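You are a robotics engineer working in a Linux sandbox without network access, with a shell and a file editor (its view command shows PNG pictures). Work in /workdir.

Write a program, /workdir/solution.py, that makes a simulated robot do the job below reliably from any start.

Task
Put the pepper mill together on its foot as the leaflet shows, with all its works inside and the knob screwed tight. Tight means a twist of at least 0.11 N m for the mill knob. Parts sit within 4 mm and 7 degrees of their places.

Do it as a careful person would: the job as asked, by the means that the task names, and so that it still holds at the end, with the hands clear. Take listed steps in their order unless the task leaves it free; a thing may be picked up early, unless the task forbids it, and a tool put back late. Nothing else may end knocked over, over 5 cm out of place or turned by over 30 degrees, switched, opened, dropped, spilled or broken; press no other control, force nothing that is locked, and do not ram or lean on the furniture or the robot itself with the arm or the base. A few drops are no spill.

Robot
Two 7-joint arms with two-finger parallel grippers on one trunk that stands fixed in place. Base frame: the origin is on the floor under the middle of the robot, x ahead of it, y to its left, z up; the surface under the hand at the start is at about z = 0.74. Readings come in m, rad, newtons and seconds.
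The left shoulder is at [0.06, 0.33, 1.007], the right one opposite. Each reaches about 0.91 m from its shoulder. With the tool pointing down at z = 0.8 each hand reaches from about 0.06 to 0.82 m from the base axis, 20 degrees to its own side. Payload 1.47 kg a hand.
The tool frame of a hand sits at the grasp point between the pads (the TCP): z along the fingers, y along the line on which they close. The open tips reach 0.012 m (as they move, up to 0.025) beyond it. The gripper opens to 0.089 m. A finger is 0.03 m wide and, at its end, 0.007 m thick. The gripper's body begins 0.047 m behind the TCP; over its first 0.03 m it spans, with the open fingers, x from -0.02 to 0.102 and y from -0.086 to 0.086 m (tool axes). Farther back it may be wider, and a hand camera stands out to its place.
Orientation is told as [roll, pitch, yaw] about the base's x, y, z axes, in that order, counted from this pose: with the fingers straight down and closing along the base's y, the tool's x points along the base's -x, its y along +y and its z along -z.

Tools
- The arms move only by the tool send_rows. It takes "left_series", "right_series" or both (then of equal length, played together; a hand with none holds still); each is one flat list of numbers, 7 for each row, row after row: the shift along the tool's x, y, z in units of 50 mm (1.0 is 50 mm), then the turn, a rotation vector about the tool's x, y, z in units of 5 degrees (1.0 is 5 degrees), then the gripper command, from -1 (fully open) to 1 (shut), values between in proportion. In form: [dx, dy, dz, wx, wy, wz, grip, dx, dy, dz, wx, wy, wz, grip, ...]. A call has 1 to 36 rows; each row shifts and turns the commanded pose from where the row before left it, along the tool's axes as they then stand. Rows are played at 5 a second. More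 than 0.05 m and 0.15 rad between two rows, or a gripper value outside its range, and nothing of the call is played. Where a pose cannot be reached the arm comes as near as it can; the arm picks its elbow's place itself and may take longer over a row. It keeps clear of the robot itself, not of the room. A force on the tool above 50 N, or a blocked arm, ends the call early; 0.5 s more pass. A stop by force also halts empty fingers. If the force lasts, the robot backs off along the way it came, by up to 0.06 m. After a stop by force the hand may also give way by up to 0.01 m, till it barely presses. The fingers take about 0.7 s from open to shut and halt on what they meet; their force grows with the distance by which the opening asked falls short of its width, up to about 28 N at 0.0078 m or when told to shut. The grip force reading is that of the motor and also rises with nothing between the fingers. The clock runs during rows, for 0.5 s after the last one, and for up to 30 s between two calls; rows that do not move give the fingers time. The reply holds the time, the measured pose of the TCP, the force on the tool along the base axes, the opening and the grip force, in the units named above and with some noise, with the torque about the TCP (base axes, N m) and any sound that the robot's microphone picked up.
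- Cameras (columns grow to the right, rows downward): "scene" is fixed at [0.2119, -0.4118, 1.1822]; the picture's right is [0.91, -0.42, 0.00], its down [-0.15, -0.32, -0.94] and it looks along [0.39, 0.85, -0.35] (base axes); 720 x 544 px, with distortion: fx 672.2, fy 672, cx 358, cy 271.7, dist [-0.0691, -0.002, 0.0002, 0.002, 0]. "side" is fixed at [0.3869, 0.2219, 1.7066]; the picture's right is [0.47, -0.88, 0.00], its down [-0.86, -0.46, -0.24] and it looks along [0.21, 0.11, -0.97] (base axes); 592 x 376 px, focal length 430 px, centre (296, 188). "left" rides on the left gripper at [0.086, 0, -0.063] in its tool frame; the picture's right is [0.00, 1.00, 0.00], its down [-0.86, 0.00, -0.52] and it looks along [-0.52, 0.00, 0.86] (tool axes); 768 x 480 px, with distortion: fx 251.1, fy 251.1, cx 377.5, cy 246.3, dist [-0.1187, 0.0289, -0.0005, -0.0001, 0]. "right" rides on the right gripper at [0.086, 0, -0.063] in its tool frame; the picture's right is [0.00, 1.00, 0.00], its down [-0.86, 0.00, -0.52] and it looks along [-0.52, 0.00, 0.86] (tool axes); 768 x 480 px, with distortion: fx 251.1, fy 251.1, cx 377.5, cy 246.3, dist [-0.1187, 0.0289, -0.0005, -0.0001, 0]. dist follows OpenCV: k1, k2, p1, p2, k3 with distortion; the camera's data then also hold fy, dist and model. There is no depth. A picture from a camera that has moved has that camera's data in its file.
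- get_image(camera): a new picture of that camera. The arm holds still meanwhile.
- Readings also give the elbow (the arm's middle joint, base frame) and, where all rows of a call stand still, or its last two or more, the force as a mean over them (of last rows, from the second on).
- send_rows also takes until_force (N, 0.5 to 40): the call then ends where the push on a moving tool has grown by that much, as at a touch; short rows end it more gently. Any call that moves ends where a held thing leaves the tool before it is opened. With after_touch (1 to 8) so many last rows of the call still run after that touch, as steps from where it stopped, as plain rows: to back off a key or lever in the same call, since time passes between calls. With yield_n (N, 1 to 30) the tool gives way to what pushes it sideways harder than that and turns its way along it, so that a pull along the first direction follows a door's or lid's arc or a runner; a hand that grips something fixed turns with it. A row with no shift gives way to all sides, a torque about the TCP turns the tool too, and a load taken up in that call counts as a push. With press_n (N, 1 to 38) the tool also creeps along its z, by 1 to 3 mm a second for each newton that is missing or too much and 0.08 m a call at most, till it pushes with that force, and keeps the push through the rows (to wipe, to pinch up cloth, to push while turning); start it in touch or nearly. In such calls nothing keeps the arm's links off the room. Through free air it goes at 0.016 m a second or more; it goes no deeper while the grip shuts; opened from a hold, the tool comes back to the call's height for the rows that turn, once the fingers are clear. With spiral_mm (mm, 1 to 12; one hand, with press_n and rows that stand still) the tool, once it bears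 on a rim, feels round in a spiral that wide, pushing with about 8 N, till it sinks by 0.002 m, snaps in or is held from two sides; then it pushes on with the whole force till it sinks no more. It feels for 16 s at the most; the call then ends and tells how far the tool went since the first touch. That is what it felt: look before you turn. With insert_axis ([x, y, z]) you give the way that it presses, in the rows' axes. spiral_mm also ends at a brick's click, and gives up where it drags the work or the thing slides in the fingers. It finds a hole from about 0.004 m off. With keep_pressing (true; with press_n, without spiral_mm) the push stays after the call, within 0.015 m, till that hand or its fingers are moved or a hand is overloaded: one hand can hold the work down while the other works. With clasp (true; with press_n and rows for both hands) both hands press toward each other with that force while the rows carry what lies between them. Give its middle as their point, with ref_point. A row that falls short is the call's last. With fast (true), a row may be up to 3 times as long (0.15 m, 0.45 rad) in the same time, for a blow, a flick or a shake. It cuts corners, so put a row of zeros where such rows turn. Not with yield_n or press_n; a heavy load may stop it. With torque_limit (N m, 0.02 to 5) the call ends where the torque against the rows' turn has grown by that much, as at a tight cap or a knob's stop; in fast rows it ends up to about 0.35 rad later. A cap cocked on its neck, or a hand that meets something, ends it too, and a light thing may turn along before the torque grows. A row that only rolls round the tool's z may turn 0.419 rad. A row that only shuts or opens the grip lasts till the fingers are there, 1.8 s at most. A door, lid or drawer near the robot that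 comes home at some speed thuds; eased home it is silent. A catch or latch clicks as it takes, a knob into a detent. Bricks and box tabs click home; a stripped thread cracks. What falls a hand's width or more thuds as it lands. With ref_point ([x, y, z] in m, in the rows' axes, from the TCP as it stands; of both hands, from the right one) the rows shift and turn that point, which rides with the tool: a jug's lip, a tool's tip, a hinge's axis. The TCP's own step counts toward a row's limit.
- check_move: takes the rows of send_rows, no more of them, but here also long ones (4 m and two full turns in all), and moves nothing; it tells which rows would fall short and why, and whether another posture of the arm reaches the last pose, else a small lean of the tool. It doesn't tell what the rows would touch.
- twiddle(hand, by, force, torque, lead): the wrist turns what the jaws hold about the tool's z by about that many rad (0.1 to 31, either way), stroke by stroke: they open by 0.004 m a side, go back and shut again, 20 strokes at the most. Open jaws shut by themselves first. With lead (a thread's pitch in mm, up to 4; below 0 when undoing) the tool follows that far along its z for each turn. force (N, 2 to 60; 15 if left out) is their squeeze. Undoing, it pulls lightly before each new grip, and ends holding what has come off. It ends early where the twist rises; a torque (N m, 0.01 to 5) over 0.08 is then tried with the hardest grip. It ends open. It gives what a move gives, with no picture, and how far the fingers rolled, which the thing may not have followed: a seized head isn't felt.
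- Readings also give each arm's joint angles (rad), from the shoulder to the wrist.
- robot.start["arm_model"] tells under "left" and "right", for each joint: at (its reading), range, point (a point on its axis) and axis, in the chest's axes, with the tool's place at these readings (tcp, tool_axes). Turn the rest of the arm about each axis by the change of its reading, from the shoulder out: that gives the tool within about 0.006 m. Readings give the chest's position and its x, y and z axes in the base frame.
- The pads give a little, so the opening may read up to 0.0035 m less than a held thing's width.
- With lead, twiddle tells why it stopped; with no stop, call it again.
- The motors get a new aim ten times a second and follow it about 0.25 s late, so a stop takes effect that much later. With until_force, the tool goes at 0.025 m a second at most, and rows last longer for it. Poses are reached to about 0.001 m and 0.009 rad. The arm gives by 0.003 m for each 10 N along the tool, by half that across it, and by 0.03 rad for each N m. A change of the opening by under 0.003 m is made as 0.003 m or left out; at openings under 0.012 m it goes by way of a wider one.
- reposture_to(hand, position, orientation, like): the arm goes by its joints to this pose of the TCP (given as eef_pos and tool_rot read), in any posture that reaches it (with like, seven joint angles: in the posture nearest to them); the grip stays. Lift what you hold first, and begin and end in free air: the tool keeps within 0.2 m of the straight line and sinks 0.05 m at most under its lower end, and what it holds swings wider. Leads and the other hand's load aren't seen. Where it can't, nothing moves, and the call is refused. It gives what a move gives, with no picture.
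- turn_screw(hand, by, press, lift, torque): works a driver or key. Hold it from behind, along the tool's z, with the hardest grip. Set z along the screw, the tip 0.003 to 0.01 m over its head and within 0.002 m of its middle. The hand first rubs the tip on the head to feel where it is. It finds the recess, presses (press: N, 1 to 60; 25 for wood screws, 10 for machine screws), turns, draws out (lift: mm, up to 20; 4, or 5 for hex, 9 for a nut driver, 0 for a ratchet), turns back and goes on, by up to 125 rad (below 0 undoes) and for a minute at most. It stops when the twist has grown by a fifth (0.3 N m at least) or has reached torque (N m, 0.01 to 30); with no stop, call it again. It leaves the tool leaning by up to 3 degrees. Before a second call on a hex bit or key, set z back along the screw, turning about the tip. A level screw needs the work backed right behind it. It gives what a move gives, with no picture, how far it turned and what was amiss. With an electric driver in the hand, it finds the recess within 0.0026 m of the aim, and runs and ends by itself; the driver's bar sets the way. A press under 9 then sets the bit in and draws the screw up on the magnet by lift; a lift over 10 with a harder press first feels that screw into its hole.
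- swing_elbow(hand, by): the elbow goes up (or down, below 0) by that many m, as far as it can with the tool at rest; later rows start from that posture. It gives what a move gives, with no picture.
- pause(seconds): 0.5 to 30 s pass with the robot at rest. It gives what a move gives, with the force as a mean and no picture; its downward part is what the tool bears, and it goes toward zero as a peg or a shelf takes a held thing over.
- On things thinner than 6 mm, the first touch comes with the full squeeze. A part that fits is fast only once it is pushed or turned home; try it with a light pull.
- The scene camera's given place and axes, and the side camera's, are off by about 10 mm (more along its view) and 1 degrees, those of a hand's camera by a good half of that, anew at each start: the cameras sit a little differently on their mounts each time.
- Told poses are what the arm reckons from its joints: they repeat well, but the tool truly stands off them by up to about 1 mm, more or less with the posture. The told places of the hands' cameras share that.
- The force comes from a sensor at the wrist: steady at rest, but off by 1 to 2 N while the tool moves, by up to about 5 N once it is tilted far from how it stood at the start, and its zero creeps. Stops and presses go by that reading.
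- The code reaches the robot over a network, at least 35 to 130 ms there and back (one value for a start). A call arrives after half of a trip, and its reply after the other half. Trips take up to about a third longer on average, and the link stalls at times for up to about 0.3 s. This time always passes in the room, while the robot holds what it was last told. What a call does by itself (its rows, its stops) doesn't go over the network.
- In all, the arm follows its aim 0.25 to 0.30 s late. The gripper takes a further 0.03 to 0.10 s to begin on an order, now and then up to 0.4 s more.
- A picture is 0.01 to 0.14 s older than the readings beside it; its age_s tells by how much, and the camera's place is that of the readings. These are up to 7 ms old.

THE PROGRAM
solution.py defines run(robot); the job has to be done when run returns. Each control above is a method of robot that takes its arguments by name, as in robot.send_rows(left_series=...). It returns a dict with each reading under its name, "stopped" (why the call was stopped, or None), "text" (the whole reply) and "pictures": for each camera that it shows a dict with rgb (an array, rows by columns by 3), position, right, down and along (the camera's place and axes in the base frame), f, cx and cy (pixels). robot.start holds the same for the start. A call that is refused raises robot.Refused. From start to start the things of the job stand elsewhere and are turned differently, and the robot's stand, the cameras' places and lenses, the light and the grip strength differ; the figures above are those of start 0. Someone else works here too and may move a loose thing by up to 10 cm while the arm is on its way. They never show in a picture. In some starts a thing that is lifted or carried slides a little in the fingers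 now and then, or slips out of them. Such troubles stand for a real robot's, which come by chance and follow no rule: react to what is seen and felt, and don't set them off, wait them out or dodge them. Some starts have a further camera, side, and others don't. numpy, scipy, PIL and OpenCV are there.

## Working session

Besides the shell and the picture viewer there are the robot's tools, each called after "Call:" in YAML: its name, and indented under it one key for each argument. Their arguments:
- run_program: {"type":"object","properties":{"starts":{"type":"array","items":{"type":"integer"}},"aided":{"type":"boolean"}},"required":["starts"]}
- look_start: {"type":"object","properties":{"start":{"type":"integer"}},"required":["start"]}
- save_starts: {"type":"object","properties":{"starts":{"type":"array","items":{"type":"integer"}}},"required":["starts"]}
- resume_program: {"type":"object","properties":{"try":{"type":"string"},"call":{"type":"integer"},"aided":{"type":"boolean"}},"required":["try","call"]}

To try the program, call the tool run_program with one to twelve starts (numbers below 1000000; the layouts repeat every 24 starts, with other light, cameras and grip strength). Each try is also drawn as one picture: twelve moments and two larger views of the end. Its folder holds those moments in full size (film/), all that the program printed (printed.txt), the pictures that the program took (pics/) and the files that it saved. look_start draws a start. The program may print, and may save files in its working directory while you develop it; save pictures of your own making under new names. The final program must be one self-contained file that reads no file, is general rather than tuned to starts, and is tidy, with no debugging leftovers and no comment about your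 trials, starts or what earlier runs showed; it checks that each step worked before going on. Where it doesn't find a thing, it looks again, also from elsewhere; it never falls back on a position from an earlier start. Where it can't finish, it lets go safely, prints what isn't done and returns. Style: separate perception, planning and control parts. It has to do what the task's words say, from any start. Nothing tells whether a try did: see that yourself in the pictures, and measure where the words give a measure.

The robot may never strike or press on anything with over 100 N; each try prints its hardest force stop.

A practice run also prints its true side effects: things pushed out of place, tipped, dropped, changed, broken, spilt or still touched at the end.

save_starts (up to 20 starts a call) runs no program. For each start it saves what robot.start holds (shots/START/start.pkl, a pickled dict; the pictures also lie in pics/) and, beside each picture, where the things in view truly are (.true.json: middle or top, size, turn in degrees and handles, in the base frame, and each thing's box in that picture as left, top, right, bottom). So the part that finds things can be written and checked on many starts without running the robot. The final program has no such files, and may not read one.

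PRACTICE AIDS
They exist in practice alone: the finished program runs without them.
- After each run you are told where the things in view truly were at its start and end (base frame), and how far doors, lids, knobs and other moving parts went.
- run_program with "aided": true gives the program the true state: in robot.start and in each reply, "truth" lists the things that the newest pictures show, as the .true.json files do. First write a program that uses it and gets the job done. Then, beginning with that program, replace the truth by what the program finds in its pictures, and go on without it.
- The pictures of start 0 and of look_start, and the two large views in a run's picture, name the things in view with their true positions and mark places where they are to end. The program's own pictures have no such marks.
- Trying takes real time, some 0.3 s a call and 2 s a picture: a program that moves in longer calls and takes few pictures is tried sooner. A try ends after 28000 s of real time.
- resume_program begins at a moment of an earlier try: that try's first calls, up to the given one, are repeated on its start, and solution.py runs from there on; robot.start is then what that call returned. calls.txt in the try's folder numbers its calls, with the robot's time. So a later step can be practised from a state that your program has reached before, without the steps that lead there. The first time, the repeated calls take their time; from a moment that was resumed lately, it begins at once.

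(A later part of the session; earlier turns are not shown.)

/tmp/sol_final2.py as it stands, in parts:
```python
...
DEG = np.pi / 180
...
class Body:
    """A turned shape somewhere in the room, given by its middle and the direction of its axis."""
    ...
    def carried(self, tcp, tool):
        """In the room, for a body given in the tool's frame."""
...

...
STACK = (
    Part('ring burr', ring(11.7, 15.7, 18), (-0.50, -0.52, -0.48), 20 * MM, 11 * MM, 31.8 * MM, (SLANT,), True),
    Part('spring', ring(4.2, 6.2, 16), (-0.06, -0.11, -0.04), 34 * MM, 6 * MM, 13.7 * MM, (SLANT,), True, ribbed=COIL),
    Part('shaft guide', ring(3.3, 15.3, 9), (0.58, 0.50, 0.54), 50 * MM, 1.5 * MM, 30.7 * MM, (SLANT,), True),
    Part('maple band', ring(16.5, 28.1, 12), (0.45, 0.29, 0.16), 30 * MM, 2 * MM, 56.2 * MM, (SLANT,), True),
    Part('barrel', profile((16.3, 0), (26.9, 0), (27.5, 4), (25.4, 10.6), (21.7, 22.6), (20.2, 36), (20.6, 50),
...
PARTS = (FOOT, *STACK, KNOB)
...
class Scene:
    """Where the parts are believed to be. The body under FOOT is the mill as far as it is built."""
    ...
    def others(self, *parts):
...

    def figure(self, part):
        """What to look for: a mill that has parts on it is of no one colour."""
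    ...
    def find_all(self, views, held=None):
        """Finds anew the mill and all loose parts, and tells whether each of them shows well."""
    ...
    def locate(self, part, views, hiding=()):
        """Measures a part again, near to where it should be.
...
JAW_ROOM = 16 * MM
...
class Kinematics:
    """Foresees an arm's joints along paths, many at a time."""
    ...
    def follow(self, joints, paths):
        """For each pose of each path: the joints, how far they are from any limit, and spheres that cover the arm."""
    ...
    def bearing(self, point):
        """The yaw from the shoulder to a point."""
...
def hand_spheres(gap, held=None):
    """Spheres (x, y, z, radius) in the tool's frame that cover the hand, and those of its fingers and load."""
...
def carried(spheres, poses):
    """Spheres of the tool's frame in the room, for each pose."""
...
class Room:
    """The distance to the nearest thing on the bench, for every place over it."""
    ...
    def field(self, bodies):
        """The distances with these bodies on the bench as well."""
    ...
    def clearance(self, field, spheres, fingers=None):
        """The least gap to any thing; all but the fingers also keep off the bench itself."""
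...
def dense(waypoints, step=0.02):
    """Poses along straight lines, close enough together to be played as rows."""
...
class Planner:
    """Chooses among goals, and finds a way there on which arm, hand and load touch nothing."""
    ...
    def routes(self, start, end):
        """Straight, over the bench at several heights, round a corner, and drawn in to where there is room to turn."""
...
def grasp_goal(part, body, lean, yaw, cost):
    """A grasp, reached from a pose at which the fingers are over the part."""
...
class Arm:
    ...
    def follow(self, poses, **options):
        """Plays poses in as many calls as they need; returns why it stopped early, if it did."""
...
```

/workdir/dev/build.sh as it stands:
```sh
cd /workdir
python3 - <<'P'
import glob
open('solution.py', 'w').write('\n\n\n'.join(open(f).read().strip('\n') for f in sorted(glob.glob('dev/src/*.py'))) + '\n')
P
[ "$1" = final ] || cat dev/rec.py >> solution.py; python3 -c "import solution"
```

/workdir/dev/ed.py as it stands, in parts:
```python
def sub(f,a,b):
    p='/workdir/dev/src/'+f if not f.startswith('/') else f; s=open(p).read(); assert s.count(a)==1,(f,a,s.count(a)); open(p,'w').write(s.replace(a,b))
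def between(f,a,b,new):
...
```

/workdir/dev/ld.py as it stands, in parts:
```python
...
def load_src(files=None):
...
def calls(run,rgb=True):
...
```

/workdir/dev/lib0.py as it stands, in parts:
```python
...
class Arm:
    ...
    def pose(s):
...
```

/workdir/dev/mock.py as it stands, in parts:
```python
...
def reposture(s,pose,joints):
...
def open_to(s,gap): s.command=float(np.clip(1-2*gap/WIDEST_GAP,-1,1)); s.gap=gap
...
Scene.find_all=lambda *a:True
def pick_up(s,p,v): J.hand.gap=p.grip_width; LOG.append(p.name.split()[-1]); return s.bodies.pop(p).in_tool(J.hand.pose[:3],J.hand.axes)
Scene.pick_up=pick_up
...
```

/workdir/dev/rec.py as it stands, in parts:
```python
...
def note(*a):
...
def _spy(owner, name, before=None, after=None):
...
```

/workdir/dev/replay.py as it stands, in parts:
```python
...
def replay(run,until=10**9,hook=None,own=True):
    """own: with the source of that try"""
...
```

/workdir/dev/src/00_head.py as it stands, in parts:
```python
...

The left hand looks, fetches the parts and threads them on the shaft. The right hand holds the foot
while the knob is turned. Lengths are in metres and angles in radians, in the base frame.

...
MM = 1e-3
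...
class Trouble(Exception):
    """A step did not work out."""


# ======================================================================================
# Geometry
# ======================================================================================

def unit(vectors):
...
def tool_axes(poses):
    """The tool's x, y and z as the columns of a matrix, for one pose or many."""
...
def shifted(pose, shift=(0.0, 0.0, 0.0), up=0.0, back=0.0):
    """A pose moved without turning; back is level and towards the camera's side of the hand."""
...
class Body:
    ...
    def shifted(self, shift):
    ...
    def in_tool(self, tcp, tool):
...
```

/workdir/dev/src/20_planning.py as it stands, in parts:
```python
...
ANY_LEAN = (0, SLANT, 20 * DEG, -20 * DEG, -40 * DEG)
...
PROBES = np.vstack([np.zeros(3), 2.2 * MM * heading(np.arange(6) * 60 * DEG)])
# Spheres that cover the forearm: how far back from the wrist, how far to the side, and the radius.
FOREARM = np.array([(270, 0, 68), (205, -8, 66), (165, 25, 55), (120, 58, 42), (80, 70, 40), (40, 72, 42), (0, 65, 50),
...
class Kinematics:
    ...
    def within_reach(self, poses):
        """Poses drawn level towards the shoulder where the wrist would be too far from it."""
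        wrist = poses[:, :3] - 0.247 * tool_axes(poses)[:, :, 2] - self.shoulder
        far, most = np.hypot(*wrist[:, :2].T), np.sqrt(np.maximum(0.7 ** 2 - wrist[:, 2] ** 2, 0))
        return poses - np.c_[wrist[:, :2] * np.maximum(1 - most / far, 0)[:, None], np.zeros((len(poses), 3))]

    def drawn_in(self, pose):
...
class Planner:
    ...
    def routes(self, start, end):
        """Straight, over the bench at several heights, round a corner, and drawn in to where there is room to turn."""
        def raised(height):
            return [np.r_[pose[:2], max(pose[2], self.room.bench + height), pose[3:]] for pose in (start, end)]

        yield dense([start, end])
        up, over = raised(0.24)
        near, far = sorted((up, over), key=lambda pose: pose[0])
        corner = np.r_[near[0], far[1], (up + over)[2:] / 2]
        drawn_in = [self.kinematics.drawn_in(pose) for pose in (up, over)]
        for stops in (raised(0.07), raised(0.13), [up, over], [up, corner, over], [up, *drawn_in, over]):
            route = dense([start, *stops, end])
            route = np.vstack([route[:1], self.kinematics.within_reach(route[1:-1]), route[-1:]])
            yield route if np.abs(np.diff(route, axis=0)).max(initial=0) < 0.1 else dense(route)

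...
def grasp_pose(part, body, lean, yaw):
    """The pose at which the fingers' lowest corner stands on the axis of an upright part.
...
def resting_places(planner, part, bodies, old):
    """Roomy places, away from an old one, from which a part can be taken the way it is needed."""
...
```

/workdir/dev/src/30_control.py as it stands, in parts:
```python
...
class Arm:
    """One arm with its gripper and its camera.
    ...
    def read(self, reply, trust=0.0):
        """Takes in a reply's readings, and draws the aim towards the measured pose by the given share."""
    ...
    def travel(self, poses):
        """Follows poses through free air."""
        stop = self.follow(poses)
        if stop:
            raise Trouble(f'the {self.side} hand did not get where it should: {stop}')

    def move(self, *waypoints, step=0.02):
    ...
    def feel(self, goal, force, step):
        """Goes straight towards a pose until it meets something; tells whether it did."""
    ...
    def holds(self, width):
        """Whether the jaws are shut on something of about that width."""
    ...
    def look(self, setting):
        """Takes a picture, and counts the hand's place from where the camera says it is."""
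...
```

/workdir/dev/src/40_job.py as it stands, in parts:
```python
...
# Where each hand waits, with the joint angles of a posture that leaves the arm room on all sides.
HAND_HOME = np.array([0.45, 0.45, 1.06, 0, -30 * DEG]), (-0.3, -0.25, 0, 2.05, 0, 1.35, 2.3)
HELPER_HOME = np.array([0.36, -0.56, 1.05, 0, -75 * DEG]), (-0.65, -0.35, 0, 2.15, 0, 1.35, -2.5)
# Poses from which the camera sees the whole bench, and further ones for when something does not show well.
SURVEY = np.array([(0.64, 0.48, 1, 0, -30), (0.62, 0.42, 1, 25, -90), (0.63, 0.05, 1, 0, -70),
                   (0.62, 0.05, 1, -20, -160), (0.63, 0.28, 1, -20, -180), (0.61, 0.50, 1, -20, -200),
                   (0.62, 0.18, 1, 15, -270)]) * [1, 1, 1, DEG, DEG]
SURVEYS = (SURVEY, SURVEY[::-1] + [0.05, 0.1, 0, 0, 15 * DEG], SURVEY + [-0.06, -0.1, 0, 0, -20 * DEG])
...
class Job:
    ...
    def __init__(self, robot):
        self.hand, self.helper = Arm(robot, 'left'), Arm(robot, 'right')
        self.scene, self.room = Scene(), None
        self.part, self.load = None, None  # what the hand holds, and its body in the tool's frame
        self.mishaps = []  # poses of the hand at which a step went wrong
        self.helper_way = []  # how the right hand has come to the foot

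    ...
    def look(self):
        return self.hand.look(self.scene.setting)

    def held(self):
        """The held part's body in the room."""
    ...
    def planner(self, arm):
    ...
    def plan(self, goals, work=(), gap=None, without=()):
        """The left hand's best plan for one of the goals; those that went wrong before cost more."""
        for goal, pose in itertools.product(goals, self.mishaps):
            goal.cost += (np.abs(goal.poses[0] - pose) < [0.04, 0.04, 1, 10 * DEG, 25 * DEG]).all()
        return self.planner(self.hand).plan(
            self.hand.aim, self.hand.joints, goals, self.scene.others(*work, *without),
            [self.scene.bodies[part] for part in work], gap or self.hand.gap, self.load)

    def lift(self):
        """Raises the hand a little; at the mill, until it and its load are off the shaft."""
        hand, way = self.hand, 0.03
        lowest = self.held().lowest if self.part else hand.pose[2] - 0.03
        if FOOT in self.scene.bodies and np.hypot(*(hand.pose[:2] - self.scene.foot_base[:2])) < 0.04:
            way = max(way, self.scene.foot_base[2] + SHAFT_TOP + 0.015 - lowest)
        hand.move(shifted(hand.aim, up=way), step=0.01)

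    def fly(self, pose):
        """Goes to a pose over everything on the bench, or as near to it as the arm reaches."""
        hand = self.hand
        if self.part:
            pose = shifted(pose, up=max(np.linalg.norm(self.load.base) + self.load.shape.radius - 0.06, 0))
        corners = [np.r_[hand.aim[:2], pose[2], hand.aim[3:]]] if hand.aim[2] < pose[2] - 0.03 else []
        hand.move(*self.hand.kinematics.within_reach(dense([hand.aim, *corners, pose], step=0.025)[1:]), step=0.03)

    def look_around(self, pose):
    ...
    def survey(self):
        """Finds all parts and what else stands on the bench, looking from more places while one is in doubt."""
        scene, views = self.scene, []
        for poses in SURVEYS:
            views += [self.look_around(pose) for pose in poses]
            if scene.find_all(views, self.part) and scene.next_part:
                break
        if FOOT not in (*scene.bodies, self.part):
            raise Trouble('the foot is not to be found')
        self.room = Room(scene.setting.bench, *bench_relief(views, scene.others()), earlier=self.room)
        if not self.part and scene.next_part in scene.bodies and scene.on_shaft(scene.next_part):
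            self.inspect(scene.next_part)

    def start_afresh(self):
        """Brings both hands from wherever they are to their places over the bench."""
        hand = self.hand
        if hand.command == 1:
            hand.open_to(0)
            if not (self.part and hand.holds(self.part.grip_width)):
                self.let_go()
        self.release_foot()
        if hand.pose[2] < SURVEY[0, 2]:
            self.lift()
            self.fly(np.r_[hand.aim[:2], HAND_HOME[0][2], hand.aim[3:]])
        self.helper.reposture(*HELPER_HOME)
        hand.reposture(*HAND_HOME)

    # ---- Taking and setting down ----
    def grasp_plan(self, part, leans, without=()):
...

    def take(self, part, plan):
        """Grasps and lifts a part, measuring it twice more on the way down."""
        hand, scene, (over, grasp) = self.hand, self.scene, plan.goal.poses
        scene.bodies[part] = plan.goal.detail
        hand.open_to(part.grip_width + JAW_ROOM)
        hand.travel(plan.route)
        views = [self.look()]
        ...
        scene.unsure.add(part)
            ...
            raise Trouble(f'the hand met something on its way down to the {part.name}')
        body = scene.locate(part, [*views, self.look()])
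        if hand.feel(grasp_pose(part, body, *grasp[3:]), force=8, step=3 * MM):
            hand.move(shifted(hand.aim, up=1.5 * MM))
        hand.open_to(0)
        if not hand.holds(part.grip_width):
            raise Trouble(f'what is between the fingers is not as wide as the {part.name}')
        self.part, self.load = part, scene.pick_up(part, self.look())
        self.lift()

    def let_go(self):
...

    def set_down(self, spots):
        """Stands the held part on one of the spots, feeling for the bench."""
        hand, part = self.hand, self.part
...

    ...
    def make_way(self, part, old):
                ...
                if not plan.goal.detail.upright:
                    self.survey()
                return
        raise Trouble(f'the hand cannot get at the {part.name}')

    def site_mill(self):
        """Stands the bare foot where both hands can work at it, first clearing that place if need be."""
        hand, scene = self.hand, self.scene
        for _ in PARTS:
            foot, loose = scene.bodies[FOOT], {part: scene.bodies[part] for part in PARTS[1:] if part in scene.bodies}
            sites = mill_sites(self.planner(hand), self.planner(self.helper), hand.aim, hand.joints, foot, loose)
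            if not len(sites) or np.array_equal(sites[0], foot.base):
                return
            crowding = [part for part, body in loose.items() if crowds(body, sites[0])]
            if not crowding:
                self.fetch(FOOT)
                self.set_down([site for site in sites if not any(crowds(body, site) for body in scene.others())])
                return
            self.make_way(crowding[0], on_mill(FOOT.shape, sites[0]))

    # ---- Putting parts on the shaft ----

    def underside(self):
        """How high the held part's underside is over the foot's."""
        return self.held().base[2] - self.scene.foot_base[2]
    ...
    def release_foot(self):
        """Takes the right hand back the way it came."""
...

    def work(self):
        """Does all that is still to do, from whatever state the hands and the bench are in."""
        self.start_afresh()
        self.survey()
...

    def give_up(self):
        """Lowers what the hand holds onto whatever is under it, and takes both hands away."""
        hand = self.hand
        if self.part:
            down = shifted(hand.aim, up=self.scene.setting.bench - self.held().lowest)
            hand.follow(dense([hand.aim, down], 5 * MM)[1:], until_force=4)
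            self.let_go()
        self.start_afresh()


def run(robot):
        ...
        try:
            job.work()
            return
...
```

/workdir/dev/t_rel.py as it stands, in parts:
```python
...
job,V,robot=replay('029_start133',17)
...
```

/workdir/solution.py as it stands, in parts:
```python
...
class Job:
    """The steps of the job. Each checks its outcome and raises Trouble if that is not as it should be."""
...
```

```bash
cd /workdir; cat > /tmp/e.py <<'P'
import sys; sys.path.insert(0,'/workdir/dev')
from ld import *
load_src()
bench,top,H,B,F,ha,hj,la,lj=pickle.load(open('/tmp/s209.pkl','rb')); PD={p.name:p for p in PARTS}
st=pickle.load(open('runs/041_start209/calls.pkl','rb'))[2]
sc=Scene(); sc.fitted=[PD[k] for k in F]; sc.bodies={PD[k]:Body(sc.figure(PD[k]).shape,*b) for k,b in B.items()}
part=STACK[6]; K=Kinematics(st,'right')
body=sc.bodies[part]; print(ha,hj)
for scale in (1,0.5,0.25):
 room=Room(bench,top,np.where(H<0.3,H*scale,H)); P=Planner(K,room); print('scale',scale)
 hand,fingers=hand_spheres(part.grip_width+JAW_ROOM); field=room.field(sc.others(part))
 for lean,off in ((38,5),(38,15),(30,5),(-30,175),(-30,185),(-40,175),(-40,185),(-40,195),(-40,205)):
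  g=grasp_goal(part,body,lean*DEG,K.bearing(body.middle)-off*DEG,0); out=[]
  for r in P.routes(ha,g.poses[0]):
    path=np.vstack([r,dense(g.poses)])[None]; tr,e,arm=K.follow(hj,path)
    cl=room.clearance(field,np.concatenate([arm,carried(hand,path)],2),carried(fingers,path))
    out.append((float(e[0,3:].min().round(2)),int((cl.min()*1e3).round()),int(cl[0,-1]*1e3)))
  print(' ',lean,off,out,tr[0,-1])
P
python3 /tmp/e.py
```

```text
[ 0.36 -0.56  1.05 -0.   -1.31] [-0.6  -0.34 -0.05  2.15 -0.01  1.34 -2.48]
scale 1
  38 5 [(0.13, -18, -18), (0.13, -18, -18), (0.13, -18, -18), (0.13, -18, -18), (0.08, -18, -18), (0.14, -18, -18)] [ 0.21  1.39  0.33  0.69 -0.64  0.46 -2.74]
  38 15 [(0.04, -18, -18), (0.04, -18, -18), (0.04, -18, -18), (0.04, -18, -18), (-5.34, -18, -18), (0.05, -18, -18)] [ 0.28  1.42  0.25  0.6  -0.7   0.55 -2.48]
  30 5 [(-9.04, -14, -14), (-7.4, -14, -14), (-7.52, -14, -14), (-7.52, -14, -14), (-8.84, -14, -14), (-7.48, -14, -14)] [ 0.27  1.39  0.21  0.59 -0.35  0.65 -2.91]
  -30 175 [(-7.69, 3, 7), (-7.13, 3, 7), (-7.16, 8, 7), (-7.17, 8, 7), (-8.86, 8, 7), (-7.46, 8, 7)] [ 0.22  1.4   0.31  0.59 -0.32  0.65 -0.02]
  -30 185 [(-7.75, 2, 2), (-7.13, 2, 2), (-7.16, 3, 2), (-7.18, 3, 2), (-8.69, 3, 2), (-7.55, 3, 2)] [ 0.26  1.39  0.24  0.59 -0.39  0.66  0.24]
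  -40 175 [(0.07, -4, -3), (0.07, -4, -3), (0.07, -4, -3), (0.06, -4, -3), (-1.86, -4, -3), (0.11, -4, -3)] [ 0.14  1.37  0.43  0.78 -0.57  0.36  0.12]
  -40 185 [(0.03, -15, -14), (0.03, -15, -14), (0.06, -15, -14), (0.06, -15, -14), (0.17, -15, -14), (0.14, -15, -14)] [ 0.19  1.36  0.34  0.76 -0.73  0.39  0.48]
  -40 195 [(0.01, -15, -15), (0.01, -15, -15), (0.09, -15, -15), (0.14, -15, -15), (0.12, -15, -15), (0.14, -15, -15)] [ 0.24  1.38  0.3   0.69 -0.85  0.5   0.76]
  -40 205 [(0.02, 0, 0), (0.02, 0, 0), (0.01, 0, 0), (0.0, 0, 0), (-0.07, 0, 0), (-0.07, 0, 0)] [ 0.32  1.48  0.31  0.48 -0.91  0.67  0.93]
scale 0.5
  38 5 [(0.13, -5, -5), (0.13, -5, -5), (0.13, -5, -5), (0.13, -5, -5), (0.08, -5, -5), (0.14, -5, -5)] [ 0.21  1.39  0.33  0.69 -0.64  0.46 -2.74]
  38 15 [(0.04, -5, -5), (0.04, -5, -5), (0.04, -5, -5), (0.04, -5, -5), (-5.34, -5, -5), (0.05, -5, -5)] [ 0.28  1.42  0.25  0.6  -0.7   0.55 -2.48]
  30 5 [(-9.04, 3, 2), (-7.4, 3, 2), (-7.52, 3, 2), (-7.52, 3, 2), (-8.84, 3, 2), (-7.48, 3, 2)] [ 0.27  1.39  0.21  0.59 -0.35  0.65 -2.91]
  -30 175 [(-7.69, 32, 31), (-7.13, 32, 31), (-7.16, 32, 31), (-7.17, 32, 31), (-8.86, 32, 31), (-7.46, 32, 31)] [ 0.22  1.4   0.31  0.59 -0.32  0.65 -0.02]
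  -30 185 [(-7.75, 31, 30), (-7.13, 31, 30), (-7.16, 31, 30), (-7.18, 31, 30), (-8.69, 31, 30), (-7.55, 31, 30)] [ 0.26  1.39  0.24  0.59 -0.39  0.66  0.24]
  -40 175 [(0.07, 24, 24), (0.07, 24, 24), (0.07, 24, 24), (0.06, 24, 24), (-1.86, 24, 24), (0.11, 24, 24)] [ 0.14  1.37  0.43  0.78 -0.57  0.36  0.12]
  -40 185 [(0.03, 17, 17), (0.03, 17, 17), (0.06, 17, 17), (0.06, 17, 17), (0.17, 17, 17), (0.14, 17, 17)] [ 0.19  1.36  0.34  0.76 -0.73  0.39  0.48]
  -40 195 [(0.01, 16, 16), (0.01, 16, 16), (0.09, 16, 16), (0.14, 16, 16), (0.12, 16, 16), (0.14, 16, 16)] [ 0.24  1.38  0.3   0.69 -0.85  0.5   0.76]
  -40 205 [(0.02, 22, 22), (0.02, 22, 22), (0.01, 22, 22), (0.0, 22, 22), (-0.07, 22, 22), (-0.07, 22, 22)] [ 0.32  1.48  0.31  0.48 -0.91  0.67  0.93]
scale 0.25
  38 5 [(0.13, 6, 5), (0.13, 6, 5), (0.13, 6, 5), (0.13, 6, 5), (0.08, 6, 5), (0.14, 6, 5)] [ 0.21  1.39  0.33  0.69 -0.64  0.46 -2.74]
  38 15 [(0.04, 6, 5), (0.04, 6, 5), (0.04, 6, 5), (0.04, 6, 5), (-5.34, 6, 5), (0.05, 6, 5)] [ 0.28  1.42  0.25  0.6  -0.7   0.55 -2.48]
  30 5 [(-9.04, 22, 22), (-7.4, 22, 22), (-7.52, 22, 22), (-7.52, 22, 22), (-8.84, 22, 22), (-7.48, 22, 22)] [ 0.27  1.39  0.21  0.59 -0.35  0.65 -2.91]
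  -30 175 [(-7.69, 32, 31), (-7.13, 32, 31), (-7.16, 32, 31), (-7.17, 32, 31), (-8.86, 32, 31), (-7.46, 32, 31)] [ 0.22  1.4   0.31  0.59 -0.32  0.65 -0.02]
  -30 185 [(-7.75, 31, 30), (-7.13, 31, 30), (-7.16, 31, 30), (-7.18, 31, 30), (-8.69, 31, 30), (-7.55, 31, 30)] [ 0.26  1.39  0.24  0.59 -0.39  0.66  0.24]
  -40 175 [(0.07, 42, 41), (0.07, 42, 41), (0.07, 42, 41), (0.06, 42, 41), (-1.86, 42, 41), (0.11, 42, 41)] [ 0.14  1.37  0.43  0.78 -0.57  0.36  0.12]
  -40 185 [(0.03, 39, 39), (0.03, 39, 39), (0.06, 39, 39), (0.06, 39, 39), (0.17, 39, 39), (0.14, 39, 39)] [ 0.19  1.36  0.34  0.76 -0.73  0.39  0.48]
  -40 195 [(0.01, 40, 39), (0.01, 40, 39), (0.09, 40, 39), (0.14, 40, 39), (0.12, 40, 39), (0.14, 40, 39)] [ 0.24  1.38  0.3   0.69 -0.85  0.5   0.76]
  -40 205 [(0.02, 44, 43), (0.02, 44, 43), (0.01, 44, 43), (0.0, 44, 43), (-0.07, 44, 43), (-0.07, 44, 43)] [ 0.32  1.48  0.31  0.48 -0.91  0.67  0.93]
```

```bash
cd /workdir; cp -r dev/src /tmp/src_before_handover; cat dev/ed.py; cat > /tmp/f.py <<'P'
def sub(f,a,b):
    f='/workdir/dev/src/'+f; s=open(f).read(); assert s.count(a)==1,(f,s.count(a),a); open(f,'w').write(s.replace(a,b))
sub('00_head.py','''    """A step did not work out."""
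''','''    """A step did not work out."""


class OutOfReach(Trouble):
    """A hand has gone only as far as its arm reaches."""
''')
sub('00_head.py','''The left hand looks, fetches the parts and threads them on the shaft. The right hand holds the foot
while the knob is turned. Lengths are in metres and angles in radians, in the base frame.''',
'''The left hand looks, fetches the parts and threads them on the shaft. The right hand hands over what
the left one cannot reach, and holds the foot while the knob is turned. Lengths are in metres and
angles in radians, in the base frame.''')
sub('20_planning.py','''        wrist = poses[:, :3] - 0.247 * tool_axes(poses)[:, :, 2] - self.shoulder
        far, most = np.hypot(*wrist[:, :2].T), np.sqrt(np.maximum(0.7 ** 2 - wrist[:, 2] ** 2, 0))
        return poses - np.c_[wrist[:, :2] * np.maximum(1 - most / far, 0)[:, None], np.zeros((len(poses), 3))]
''','''        poses, along = poses.copy(), tool_axes(poses)[:, :, 2]
        for _ in range(3):
            way = poses[:, :3] - WRIST_BEHIND * along - self.shoulder
            stretch = np.hypot((way * along).sum(1), np.linalg.norm(np.cross(way, along), axis=1) - WRIST_BESIDE)
            poses[:, :2] -= np.maximum(stretch - EASY_STRETCH, 0)[:, None] * unit(way[:, :2])
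        return poses
''')
sub('20_planning.py','''# Spheres that cover the forearm:''','''# Where the wrist is, from the TCP, and how far from the shoulder it goes with the elbow still bent.
WRIST_BEHIND, WRIST_BESIDE, EASY_STRETCH = 0.247, 0.076, 0.633
# Spheres that cover the forearm:''')
sub('20_planning.py','''            yield route if np.abs(np.diff(route, axis=0)).max(initial=0) < 0.1 else dense(route)''',
'''            yield route if np.linalg.norm(np.diff(route[:, :3], axis=0), axis=1).max() < 0.04 else dense(route)''')
sub('30_control.py','''            raise Trouble(f'the {self.side} hand did not get where it should: {stop}')''',
'''            kind = OutOfReach if 'out of reach' in stop else Trouble
            raise kind(f'the {self.side} hand did not get where it should: {stop}')''')
J='40_job.py'
sub(J,'''        self.hand, self.helper = Arm(robot, 'left'), Arm(robot, 'right')
        self.scene, self.room = Scene(), None
''','''        self.left, self.right = Arm(robot, 'left'), Arm(robot, 'right')
        self.hand = self.left  # the one that is at work
        self.scene, self.room = Scene(), None
        self.least_surveys = 1
''')
sub(J,'''self.helper_way = []  # how''','''self.way_to_foot = []  # how''')
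sub(J,'''        return self.hand.look(self.scene.setting)''','''        return self.left.look(self.scene.setting)''')
sub(J,'''"""The left hand's best plan for''','''"""The hand's best plan for''')
sub(J,'''        hand.move(shifted(hand.aim, up=way), step=0.01)
''','''        with suppress(OutOfReach):
            hand.move(shifted(hand.aim, up=way), step=0.01)
''')
sub(J,'''        hand.move(*self.hand.kinematics.within_reach(dense([hand.aim, *corners, pose], step=0.025)[1:]), step=0.03)
''','''        with suppress(OutOfReach):
            hand.move(*hand.kinematics.within_reach(dense([hand.aim, *corners, pose], step=0.025)[1:]), step=0.03)
''')
sub(J,'''        for poses in SURVEYS:
            views += [self.look_around(pose) for pose in poses]
            if scene.find_all(views, self.part) and scene.next_part:
''','''        for count, poses in enumerate(SURVEYS, 1):
            views += [self.look_around(pose) for pose in poses]
            if scene.find_all(views, self.part) and scene.next_part and count >= self.least_surveys:
''')
sub(J,'''        self.release_foot()
        if hand.pose[2] < SURVEY[0, 2]:
            self.lift()
            self.fly(np.r_[hand.aim[:2], HAND_HOME[0][2], hand.aim[3:]])
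        self.helper.reposture(*HELPER_HOME)
        hand.reposture(*HAND_HOME)
''','''        if hand is self.right:
            self.unload()
        self.release_foot()
        if hand.pose[2] < SURVEY[0, 2]:
            self.lift()
            self.fly(np.r_[hand.aim[:2], LEFT_HOME[0][2], hand.aim[3:]])
        self.hand = self.left
        self.right.reposture(*RIGHT_HOME)
        self.left.reposture(*LEFT_HOME)
''')
sub(J,'''    def take(self, part, plan):
''','''    def grip(self, part, pose):
        """Feels down to a pose and shuts the jaws on a part."""
        hand = self.hand
        if hand.feel(pose, force=8, step=3 * MM):
            hand.move(shifted(hand.aim, up=1.5 * MM))
        hand.open_to(0)
        if not hand.holds(part.grip_width):
            raise Trouble(f'what is between the fingers is not as wide as the {part.name}')

    def take(self, part, plan):
''')
sub(J,'''        body = scene.locate(part, [*views, self.look()])
        if hand.feel(grasp_pose(part, body, *grasp[3:]), force=8, step=3 * MM):
            hand.move(shifted(hand.aim, up=1.5 * MM))
        hand.open_to(0)
        if not hand.holds(part.grip_width):
            raise Trouble(f'what is between the fingers is not as wide as the {part.name}')
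''','''        self.grip(part, grasp_pose(part, scene.locate(part, [*views, self.look()]), *grasp[3:]))
''')
sub(J,'''    def set_down(self, spots):
''','''    def unload(self):
        """Lowers what the hand holds onto whatever is under it."""
        if self.part:
            down = shifted(self.hand.aim, up=self.scene.setting.bench - self.held().lowest)
            self.hand.follow(dense([self.hand.aim, down], 5 * MM)[1:], until_force=4)
            self.let_go()

    def set_down(self, spots):
''')
sub(J,'''                    self.survey()
                return
        raise Trouble(f'the hand cannot get at the {part.name}')
''','''                    self.survey()
                return
        self.hand_over(part, old)
        self.survey()

    def hand_over(self, part, old):
        """Has the right hand, going by what the left one has seen, stand a part where that one gets at it."""
        spots = resting_places(self.planner(self.left), part, self.scene.others(part), old)
        self.start_afresh()
        hand = self.hand = self.right
        plan = self.grasp_plan(part, ANY_LEAN)
        if not plan:
            raise Trouble(f'neither hand can get at the {part.name}')
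        self.scene.unsure.add(part)
        hand.open_to(part.grip_width + JAW_ROOM)
        hand.travel(plan.route)
        self.grip(part, plan.goal.poses[1])
        self.part, self.load = part, plan.goal.detail.in_tool(hand.pose[:3], hand.axes)
        del self.scene.bodies[part]
        self.lift()
        self.set_down(spots)
        self.start_afresh()
''')
sub(J,'''    def work(self):
        """Does all that is still to do, from whatever state the hands and the bench are in."""
''','''    def work(self, setbacks):
        """Does all that is still to do, from whatever state it finds; the more setbacks, the longer it looks."""
        self.least_surveys = 1 + setbacks // 2
''')
sub(J,'''        """Lowers what the hand holds onto whatever is under it, and takes both hands away."""
        hand = self.hand
        if self.part:
            down = shifted(hand.aim, up=self.scene.setting.bench - self.held().lowest)
            hand.follow(dense([hand.aim, down], 5 * MM)[1:], until_force=4)
            self.let_go()
''','''        self.unload()
''')
sub(J,'job.work()','job.work(tries[len(job.scene.fitted)])')
f='/workdir/dev/src/'+J; s=open(f).read()
s=s.replace('self.helper_way','self.way_to_foot').replace('self.helper','self.right').replace('HAND_HOME','LEFT_HOME').replace('HELPER_HOME','RIGHT_HOME')
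open(f,'w').write(s)
P
python3 /tmp/f.py; grep -n "helper" dev/src/*.py dev/rec.py dev/mock.py; sh dev/build.sh; awk 'length>120' dev/src/*.py
```

```text
def sub(f,a,b):
    p='/workdir/dev/src/'+f if not f.startswith('/') else f; s=open(p).read(); assert s.count(a)==1,(f,a,s.count(a)); open(p,'w').write(s.replace(a,b))
def between(f,a,b,new):
    p='/workdir/dev/src/'+f if not f.startswith('/') else f; s=open(p).read(); i=s.index(a); j=s.index(b,i); open(p,'w').write(s[:i]+new+s[j:])
dev/src/40_job.py:335:        helper, goals = self.right, holding_goals(self.right.kinematics, self.scene.foot_base)
dev/src/40_job.py:336:        plan = self.planner(helper).plan(
dev/src/40_job.py:337:            helper.aim, helper.joints, goals, self.scene.others(FOOT), [self.scene.bodies[FOOT]], WIDEST_GAP)
dev/src/40_job.py:340:        self.way_to_foot = [helper.aim, *plan.route, *dense(plan.goal.poses, step=0.01)[1:]]
dev/src/40_job.py:341:        helper.open_to(WIDEST_GAP)
dev/src/40_job.py:342:        helper.travel(plan.route)
dev/src/40_job.py:344:            if helper.feel(pose, force=6, step=5 * MM):
dev/src/40_job.py:346:        helper.open_to(0)
dev/src/40_job.py:347:        if not helper.holds(2 * FOOT.shape.radius):
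dev/src/40_job.py:352:        helper, way, self.way_to_foot = self.right, self.way_to_foot, []
dev/src/40_job.py:354:            helper.open_to(WIDEST_GAP)
dev/src/40_job.py:355:            helper.move(*way[np.linalg.norm(np.array(way) - helper.aim, axis=1).argmin()::-1], step=0.03)
```

```bash
cd /workdir; sed -i 's/\bhelper\b/right/g' dev/src/40_job.py; cat dev/exp.sh; ls dev; grep -n "" runs/041_start209/calls.txt | sed -n '172,186p' | cut -c1-150; grep -n "TROUBLE\|take " runs/041_start209/out.txt | head -12; sed -n '/def start_afresh/,/def site_mill/p' dev/src/40_job.py
```

```text
# exp.sh EXP.py 'python line' : dev build with another run()
cd /workdir; cat dev/src/*.py > solution.py; echo "$2" >> solution.py; cat $1 dev/rec.py >> solution.py; python3 -c "import solution"
build.sh
cal0.py
cal1.pkl
cal1.py
cal13.pkl
camerr.py
core0.py
ed.py
exp.sh
exp_curve.py
exp_drop.py
exp_flip.py
exp_twist.py
fastviews.py
fitprof.py
found13.pkl
getviews.py
hold1.py
hold2.py
hold3.py
hold4.py
hold5.py
kin0.py
ld.py
lib0.py
m1.png
mkresume.py
mock.py
ov.py
plansim.py
prof.py
rec.py
replay.py
s1.py
src
story.py
sum.sh
t_bias.py
t_close.py
t_hold.py
t_hold2.py
t_k125.py
t_k125b.py
t_k6.py
t_knob.py
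t_knob2.py
t_knob3.py
t_knob4.py
t_knob5.py
t_last.py
t_lie.py
t_lie2.py
t_lie3.py
t_loc.py
t_mill.py
t_ov.py
t_pres.py
t_rel.py
t_right.py
t_same.py
t_seat.py
t_seat2.py
t_shape.py
t_shape2.py
t_spring.py
t_spring2.py
texts.py
u.py
world13.pkl
172:172 377.5 s send_rows
173:173 385.3 s send_rows
174:174 393.1 s send_rows
175:175 393.1 s get_image
176:176 394.4 s send_rows
177:177 397.2 s send_rows
178:178 397.3 s get_image
179:179 399.0 s send_rows
180:180 402.2 s send_rows
181:181 403.0 s reposture_to
182:182 408.9 s reposture_to
183:183 411.7 s send_rows
184:184 411.7 s get_image
185:185 414.8 s send_rows
186:186 414.8 s get_image
4:[16] take foot
12:[31] take ring burr
25:[55] take spring
38:[79] take shaft guide
51:[102] take maple band
65:[126] take barrel
78:[149] take collar
91:[171] take drive disc
93:[178] TROUBLE the drive disc is not where it was
103:[196] TROUBLE the hand cannot get at the drive disc
113:[214] TROUBLE the hand cannot get at the drive disc
123:[230] TROUBLE the hand cannot get at the drive disc
    def start_afresh(self):
        """Brings both hands from wherever they are to their places over the bench."""
        hand = self.hand
        if hand.command == 1:
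            hand.open_to(0)
            if not (self.part and hand.holds(self.part.grip_width)):
                self.let_go()
        if hand is self.right:
            self.unload()
        self.release_foot()
        if hand.pose[2] < SURVEY[0, 2]:
            self.lift()
            self.fly(np.r_[hand.aim[:2], LEFT_HOME[0][2], hand.aim[3:]])
        self.hand = self.left
        self.right.reposture(*RIGHT_HOME)
        self.left.reposture(*LEFT_HOME)

    # ---- Taking and setting down ----

    def grasp_plan(self, part, leans, without=()):
        body = self.scene.bodies[part]
        goals = (grasp_goals(self.hand.kinematics, part, body, leans) if body.upright
                 else righting_goals(self.hand.kinematics, part, body))
        return self.plan(goals, [part], part.grip_width + JAW_ROOM, without)

    def grip(self, part, pose):
        """Feels down to a pose and shuts the jaws on a part."""
        hand = self.hand
        if hand.feel(pose, force=8, step=3 * MM):
            hand.move(shifted(hand.aim, up=1.5 * MM))
        hand.open_to(0)
        if not hand.holds(part.grip_width):
            raise Trouble(f'what is between the fingers is not as wide as the {part.name}')

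    def take(self, part, plan):
        """Grasps and lifts a part, measuring it twice more on the way down."""
        hand, scene, (over, grasp) = self.hand, self.scene, plan.goal.poses
        scene.bodies[part] = plan.goal.detail
        hand.open_to(part.grip_width + JAW_ROOM)
        hand.travel(plan.route)
        views = [self.look()]
        grasp = grasp_pose(part, scene.locate(part, views), *grasp[3:])
        scene.unsure.add(part)
        hand.move(np.r_[grasp[:2], over[2], grasp[3:]])
        if hand.feel(shifted(grasp, up=0.01), force=8, step=5 * MM):
            raise Trouble(f'the hand met something on its way down to the {part.name}')
        self.grip(part, grasp_pose(part, scene.locate(part, [*views, self.look()]), *grasp[3:]))
        self.part, self.load = part, scene.pick_up(part, self.look())
        self.lift()

    def let_go(self):
        self.hand.open_to(self.hand.gap + JAW_ROOM)
        self.part, self.load = None, None

    def unload(self):
        """Lowers what the hand holds onto whatever is under it."""
        if self.part:
            down = shifted(self.hand.aim, up=self.scene.setting.bench - self.held().lowest)
            self.hand.follow(dense([self.hand.aim, down], 5 * MM)[1:], until_force=4)
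            self.let_go()

    def set_down(self, spots):
        """Stands the held part on one of the spots, feeling for the bench."""
        hand, part = self.hand, self.part
        plan = self.plan(setting_down_goals(self.hand.kinematics, self.load, hand.gap, spots))
        if not plan:
            raise Trouble(f'there is no place to put the {part.name} down')
        hand.travel(plan.route)
        _, down, away = plan.goal.poses
        if not hand.feel(shifted(down, up=8 * MM), force=4, step=5 * MM):
            hand.feel(shifted(down, up=-4 * MM), force=3, step=MM)
        self.scene.bodies[part] = standing(part.shape, plan.goal.detail, self.scene.setting.bench)
        self.let_go()
        hand.move(away)

    def set_aside(self, away_from):
        self.set_down(resting_places(self.planner(self.hand), self.part, self.scene.others(), away_from))

    def fetch(self, part):
        """Takes a part the way it is needed, first standing it up or making room if that is not possible."""
        for _ in range(6):
            if part not in self.scene.bodies:
                raise Trouble(f'the {part.name} is not to be found')
            if part in self.scene.unsure and not self.scene.on_shaft(part):
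                self.inspect(part)
            plan = self.scene.bodies[part].upright and self.grasp_plan(part, part.leans)
            if plan:
                self.take(part, plan)
                return
            self.make_way(part, self.scene.bodies[part])
        raise Trouble(f'the hand cannot get at the {part.name}')

    def movers(self, part):
        """The parts to move so as to get at one: itself, a neighbour that is in the way alone, or one of several."""
        bodies = self.scene.bodies
        if part is not FOOT or not bodies[part].upright:
            yield part
        near = sorted((other for other in bodies if other not in (part, FOOT)),
                      key=lambda other: np.linalg.norm(bodies[other].middle - bodies[part].middle))[:5]
        if self.grasp_plan(part, ANY_LEAN, without=near):
            yield from (other for other in near if self.grasp_plan(part, ANY_LEAN, without=[other]))
            yield from near

    def make_way(self, part, old):
        """Stands a part, or failing that one of its neighbours, away from where the old body is."""
        for mover in self.movers(part):
            plan = self.grasp_plan(mover, ANY_LEAN)
            if plan:
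                self.take(mover, plan)
                self.set_aside(old)
                if not plan.goal.detail.upright:
                    self.survey()
                return
        self.hand_over(part, old)
        self.survey()

    def hand_over(self, part, old):
        """Has the right hand, going by what the left one has seen, stand a part where that one gets at it."""
        spots = resting_places(self.planner(self.left), part, self.scene.others(part), old)
        self.start_afresh()
        hand = self.hand = self.right
        plan = self.grasp_plan(part, ANY_LEAN)
        if not plan:
            raise Trouble(f'neither hand can get at the {part.name}')
        self.scene.unsure.add(part)
        hand.open_to(part.grip_width + JAW_ROOM)
        hand.travel(plan.route)
        self.grip(part, plan.goal.poses[1])
        self.part, self.load = part, plan.goal.detail.in_tool(hand.pose[:3], hand.axes)
        del self.scene.bodies[part]
        self.lift()
        self.set_down(spots)
        self.start_afresh()

    def site_mill(self):
```

```bash
cd /workdir; cat dev/mkresume.py; sed -i 's/J\.hand\.gap/J.hand.gap/' dev/mock.py; sh dev/build.sh; (python3 dev/mock.py 0 6 > /tmp/m1.txt 2>&1 &) ; python3 dev/mock.py 6 12; sleep 10; cat /tmp/m1.txt
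```

```text
"""mkresume.py RUN CALL EXP.py : solution.py = present source + the job's state at that call + experiment(job, robot)"""
import sys; sys.path.insert(0,'/workdir/dev')
from replay import *
import base64,zlib
run_,n,exp=sys.argv[1],int(sys.argv[2]),sys.argv[3]
J,V,R=replay(run_,n); s=J.scene
st=dict(mount=s.setting.mount,bench=s.setting.bench,tint=s.setting.tint,fitted=[p.name for p in s.fitted],bodies={p.name:(b.middle,b.axis) for p,b in s.bodies.items()},
  part=J.part and J.part.name,load=J.load and (J.load.middle,J.load.axis),room=(J.room.top,(J.room.fixed==0).sum(2).astype(np.uint8)),
  arms=[(a.offset,a.pose[4],a.command) for a in (J.hand,J.helper)])
blob=base64.b64encode(zlib.compress(pickle.dumps(st))).decode()
src=''.join(open(f).read() for f in sorted(glob.glob('/workdir/dev/src/*.py')))
src+=f'''
def run(robot):
    import base64,zlib,pickle
    st=pickle.loads(zlib.decompress(base64.b64decode({blob!r}))); PD={{p.name:p for p in PARTS}}
    robot.start=dict(robot.start)
    job=Job(robot); s=job.scene; s.setting.mount,s.setting.bench,s.setting.tint=st['mount'],st['bench'],st['tint']
    s.fitted=[PD[n] for n in st['fitted']]; s.bodies={{PD[n]:Body(s.figure(PD[n]).shape,*b) for n,b in st['bodies'].items()}}
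    if st['part']: job.part=PD[st['part']]; job.load=Body(job.part.shape,*st['load'])
    job.room=Room(st['bench'],st['room'][0],st['room'][1]*CELL-1e-9)
    for a,(off,yaw,cmd) in zip((job.hand,job.helper),st['arms']): a.offset,a.pose[4],a.command=off,yaw,cmd; a.read(robot.start,trust=1)
    experiment(job,robot)
'''+open(exp).read()+open('/workdir/dev/rec.py').read()
open('/workdir/solution.py','w').write(src)
6 site [0.53 0.27] hold [1.7] worst 3.9 {'foot': 1, 'knob': 1} 14s
7 site [0.53 0.24] hold [1.5] worst 6.1 {'foot': 1, 'knob': 1} 14s
8 site [0.53 0.26] hold [1.6] worst 1.2 {'foot': 1, 'knob': 1} 16s
9 site [0.53 0.26] hold [1.6] worst 2.6 {'foot': 1, 'guide': 1} 15s
10 site [0.52 0.14] hold [1.5] worst 1.8 {'foot': 1} 12s
11 site [0.53 0.27] hold [1.7] worst 1.5 {'disc': 1, 'foot': 1} 17s
0 site [0.53 0.22] hold [1.5] worst 1.4 {'foot': 1} 11s
1 site [0.52 0.24] hold [1.5] worst 1.9 {'foot': 1, 'guide': 1} 16s
2 site [0.52 0.2 ] hold [1.4] worst 0.8 {'foot': 1} 13s
3 site [0.53 0.27] hold [1.7] worst 1.3 {'foot': 1, 'knob': 1} 13s
4 site [0.53 0.27] hold [1.7] worst 0.6 {'foot': 1} 12s
5 site [0.52 0.24] hold [1.5] worst 1.0 {'foot': 1} 13s
```

```bash
cd /workdir; cat > dev/mkresume2.py <<'P'
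"""mkresume2.py RUN CALL : solution.py = present source; the job begins with the calibration and fitted parts of that call"""
import sys; sys.path.insert(0,'/workdir/dev')
from replay import *
J,V,R=replay(sys.argv[1],int(sys.argv[2])); s=J.scene
src='\n\n'.join(open(f).read() for f in sorted(glob.glob('/workdir/dev/src/*.py')))
src+=f'''
_init=Job.__init__
def _resumed(job,robot):
    _init(job,robot); s=job.scene; s.setting.mount,s.setting.bench,s.setting.tint,s.setting.known=np.array({s.setting.mount.tolist()}),{float(s.setting.bench)},np.array({s.setting.tint.tolist()}),True
    s.fitted=list(PARTS[1:{1+len(s.fitted)}])
Job.__init__=_resumed
'''+open('/workdir/dev/rec.py').read()
open('/workdir/solution.py','w').write(src)
P
python3 dev/mkresume2.py 041_start209 182; python3 -c "import solution"; cat >> dev/rec.py <<'P'
_spy(Job, 'hand_over', lambda s, part, *a: note('hand_over', part.name))
P
python3 dev/mkresume2.py 041_start209 182
```

```text
Setback: the drive disc is not where it was.
replay: End('end')
Setback: the drive disc is not where it was.
replay: End('end')
```

Call:
resume_program:
  try: "041_start209"
  call: 182
  aided: true

```text
start 209: the program ran to its end; ended at 1131 s after 236 calls; force stops 0; side effects: none; picture: runs/042_start209/film.png
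truly, at the start (base frame, m): mill foot middle [0.614, 0.149, 0.827], turned 174.0 degrees; ring burr middle [0.701, 0.261, 0.749], turned 81.0 degrees; mill spring middle [0.541, 0.254, 0.748], turned -37.0 degrees; shaft guide middle [0.582, 0.023, 0.744], turned -108.0 degrees; maple band middle [0.616, 0.232, 0.746], turned -80.0 degrees; mill barrel middle [0.727, 0.137, 0.775], turned -168.0 degrees; mill collar middle [0.638, 0.54, 0.748], turned 38.0 degrees; drive disc middle [0.81, 0.036, 0.744], turned -21.0 degrees; mill head middle [0.727, 0.353, 0.759], turned 49.0 degrees; brass spacer middle [0.604, 0.073, 0.744], turned -87.0 degrees; mill knob middle [0.605, 0.397, 0.75], turned -78.0 degrees; cork collar middle [0.58, -0.118, 0.744], turned -90.0 degrees; clamp knob middle [0.555, -0.21, 0.749], turned -90.0 degrees; clamp knob middle [0.555, -0.276, 0.749], turned -90.0 degrees; rim pad middle [0.73, -0.128, 0.744], turned -90.0 degrees; tea light holder middle [0.61, 0.667, 0.749], turned -90.0 degrees
truly, at the end (base frame, m): mill foot middle [0.53, 0.191, 0.827], turned 164.0 degrees; ring burr middle [0.53, 0.191, 0.769], turned 59.0 degrees; mill spring middle [0.529, 0.192, 0.782], turned -46.0 degrees; shaft guide middle [0.53, 0.191, 0.794], turned -126.0 degrees; maple band middle [0.53, 0.19, 0.776], turned -108.0 degrees; mill barrel middle [0.529, 0.192, 0.817], turned 150.0 degrees; mill collar middle [0.53, 0.192, 0.854], turned -71.0 degrees; drive disc middle [0.529, 0.191, 0.866], turned -26.0 degrees; mill head middle [0.529, 0.191, 0.881], turned -11.0 degrees; brass spacer middle [0.529, 0.191, 0.904], turned -101.0 degrees; mill knob middle [0.53, 0.191, 0.918], turned -80.0 degrees; pepper mill leaflet middle [0.883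, 0.292, 0.887], turned -90.0 degrees; small tenoned bowl middle [0.595, -0.731, 0.77], turned -90.0 degrees; cork collar middle [0.58, -0.118, 0.744], turned -90.0 degrees
truly, parts that move: gift box inner wall turns from 90 (shut) to 0 (open) degrees: 0 at the start, 0 to 0 on the way, 0 at the end; gift box wall top turns from 90 (shut) to 0 (open) degrees: -0 at the start, -0 to -0 on the way, -0 at the end; gift box front wall turns from 90 (shut) to 0 (open) degrees: -0 at the start, -0 to -0 on the way, -0 at the end
Setback: neither hand can get at the drive disc.
Setback: neither hand can get at the drive disc.
```

```bash
cd /workdir; head -62 runs/042_start209/out.txt | grep -v "plan None" | cut -c1-200; ls runs/042_start209/film
```

```text
[16]   standing foot:0.64 head:0.88 disc:0.54 acer:0.82 knob:0.37
[16] survey 7 True fitted 6 missing [] []
[16] hand_over drive disc
[20] TROUBLE neither hand can get at the drive disc
[36]   standing foot:0.65 head:0.88 disc:0.52 acer:0.84 knob:0.36
[36] survey 7 True fitted 6 missing [] []
[36] hand_over drive disc
[40] TROUBLE neither hand can get at the drive disc
[56]   standing foot:0.65 head:0.86 disc:0.50 acer:0.83 knob:0.35
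[56] survey 7 True fitted 6 missing [] []
[70]   standing foot:0.63 head:0.82 disc:0.47 acer:0.74 knob:0.37
[70] survey 14 True fitted 6 missing [] []
[70] hand_over drive disc
[72]   plan (4.5, array([ 856.2,  -50.7,  820.7,  -40. , -165.7]), 60)
[78] set_down drive disc
[78]   plan (0.6, array([ 654.2,  160.7,  799.4,  -40.2, -125.3]), 17)
[81]   felt right [ 655.   161.2  769.4  -40.3 -125.1] short 4.0 F [0.4 0.5 0.1]
[101]   standing foot:0.65 head:0.87 disc:0.72 acer:0.83 knob:0.34
[101] survey 7 True fitted 6 missing [] [('drive disc', array([657., 162., 743.]), 0, [0.655, 0.163, 0.744], 0)]
[115]   standing foot:0.62 head:0.82 disc:0.72 acer:0.73 knob:0.34
[115] survey 14 True fitted 6 missing [] [('drive disc', array([657., 163., 743.]), 0, [0.655, 0.163, 0.744], 0)]
[115]   plan (1.2, array([ 656.9,  162.6,  797.1,    0. , -330.7]), 56)
[118]   plan (0.8, array([ 656.9,  162.6,  797.1,    0. , -240.7]), 16)
[120]   plan (0.8, array([ 656.9,  162.6,  797.1,    0. , -150.7]), 16)
[122]   plan (0.8, array([656.9, 162.6, 797.1,   0. , -60.7]), 16)
[124]   LIE drive disc 4 [656. 162. 744.] 0 0.74 truth [0.655, 0.163, 0.744] 0
[124]   plan (0.0, array([656.2, 162.3, 817.3,   0. , -60.7]), 1)
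[124] take drive disc
[127]   locate drive disc [656.2 162.7] by [0.1 0.4 0. ] like 0.79
[130]   locate drive disc [656.2 162.7] by [-0.   0.   0.1] like 0.74
[134]   load [-0.1  0.5 22.9] gap 27.5
[134]   plan (0.5, array([528.9, 190.4, 966. ,  -0.1, -91.6]), 18)
[136]   held truth-belief (tool) [-1.  -0.9 -0.7] tilt 0 gap 27.5
[136]   locate foot [529.7 190.1] by [ 0.3 -0.3 -0.2] like 0.73
[142]   sunk to seat + 0.78 at [529.3 190.3]
[143]   held truth-belief (tool) [-0.5 -0.7 -0.3] tilt 0 gap 27.5
[143]   locate foot [529.5 189.3] by [-0.1 -0.8 -0.1] like 0.64
[146]   locate foot [529.9 189.8] by [ 0.4  0.5 -0.2] like 0.73
[146]   onshaft drive disc -0.12 0.61
[146]   plan (0.3, array([728.1, 353.1, 843.6,   0. , -53. ]), 22)
[146] take head
[149]   locate head [727.6 352.8] by [-0.5 -0.3  0.3] like 0.8
[152]   locate head [727.3 353. ] by [-0.3  0.2  1. ] like 0.68
[156]   load [-0.2  0.3  8.6] gap 56.0
[156]   plan (0.4, array([ 529.7,  190.1,  966.2,    0. , -111.6]), 24)
[158]   held truth-belief (tool) [-1.3 -1.2  0.1] tilt 0 gap 56.0
[158]   locate foot [529.4 190.6] by [-0.6  0.8  0.3] like 0.73
[164]   sunk to seat + 1.04 at [529.5 190.6]
[165]   held truth-belief (tool) [-1.5 -0.7 -0.1] tilt 0 gap 56.0
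[165]   locate foot [529.7 189.5] by [ 0.3 -1.1  0.2] like 0.64
[168]   locate foot [529.5 190. ] by [-0.1  0.5 -0.1] like 0.76
00_0s.png
01_40s.png
02_68s.png
03_120s.png
04_177s.png
05_264s.png
06_326s.png
07_460s.png
08_642s.png
09_842s.png
10_982s.png
11_1131s.png
```

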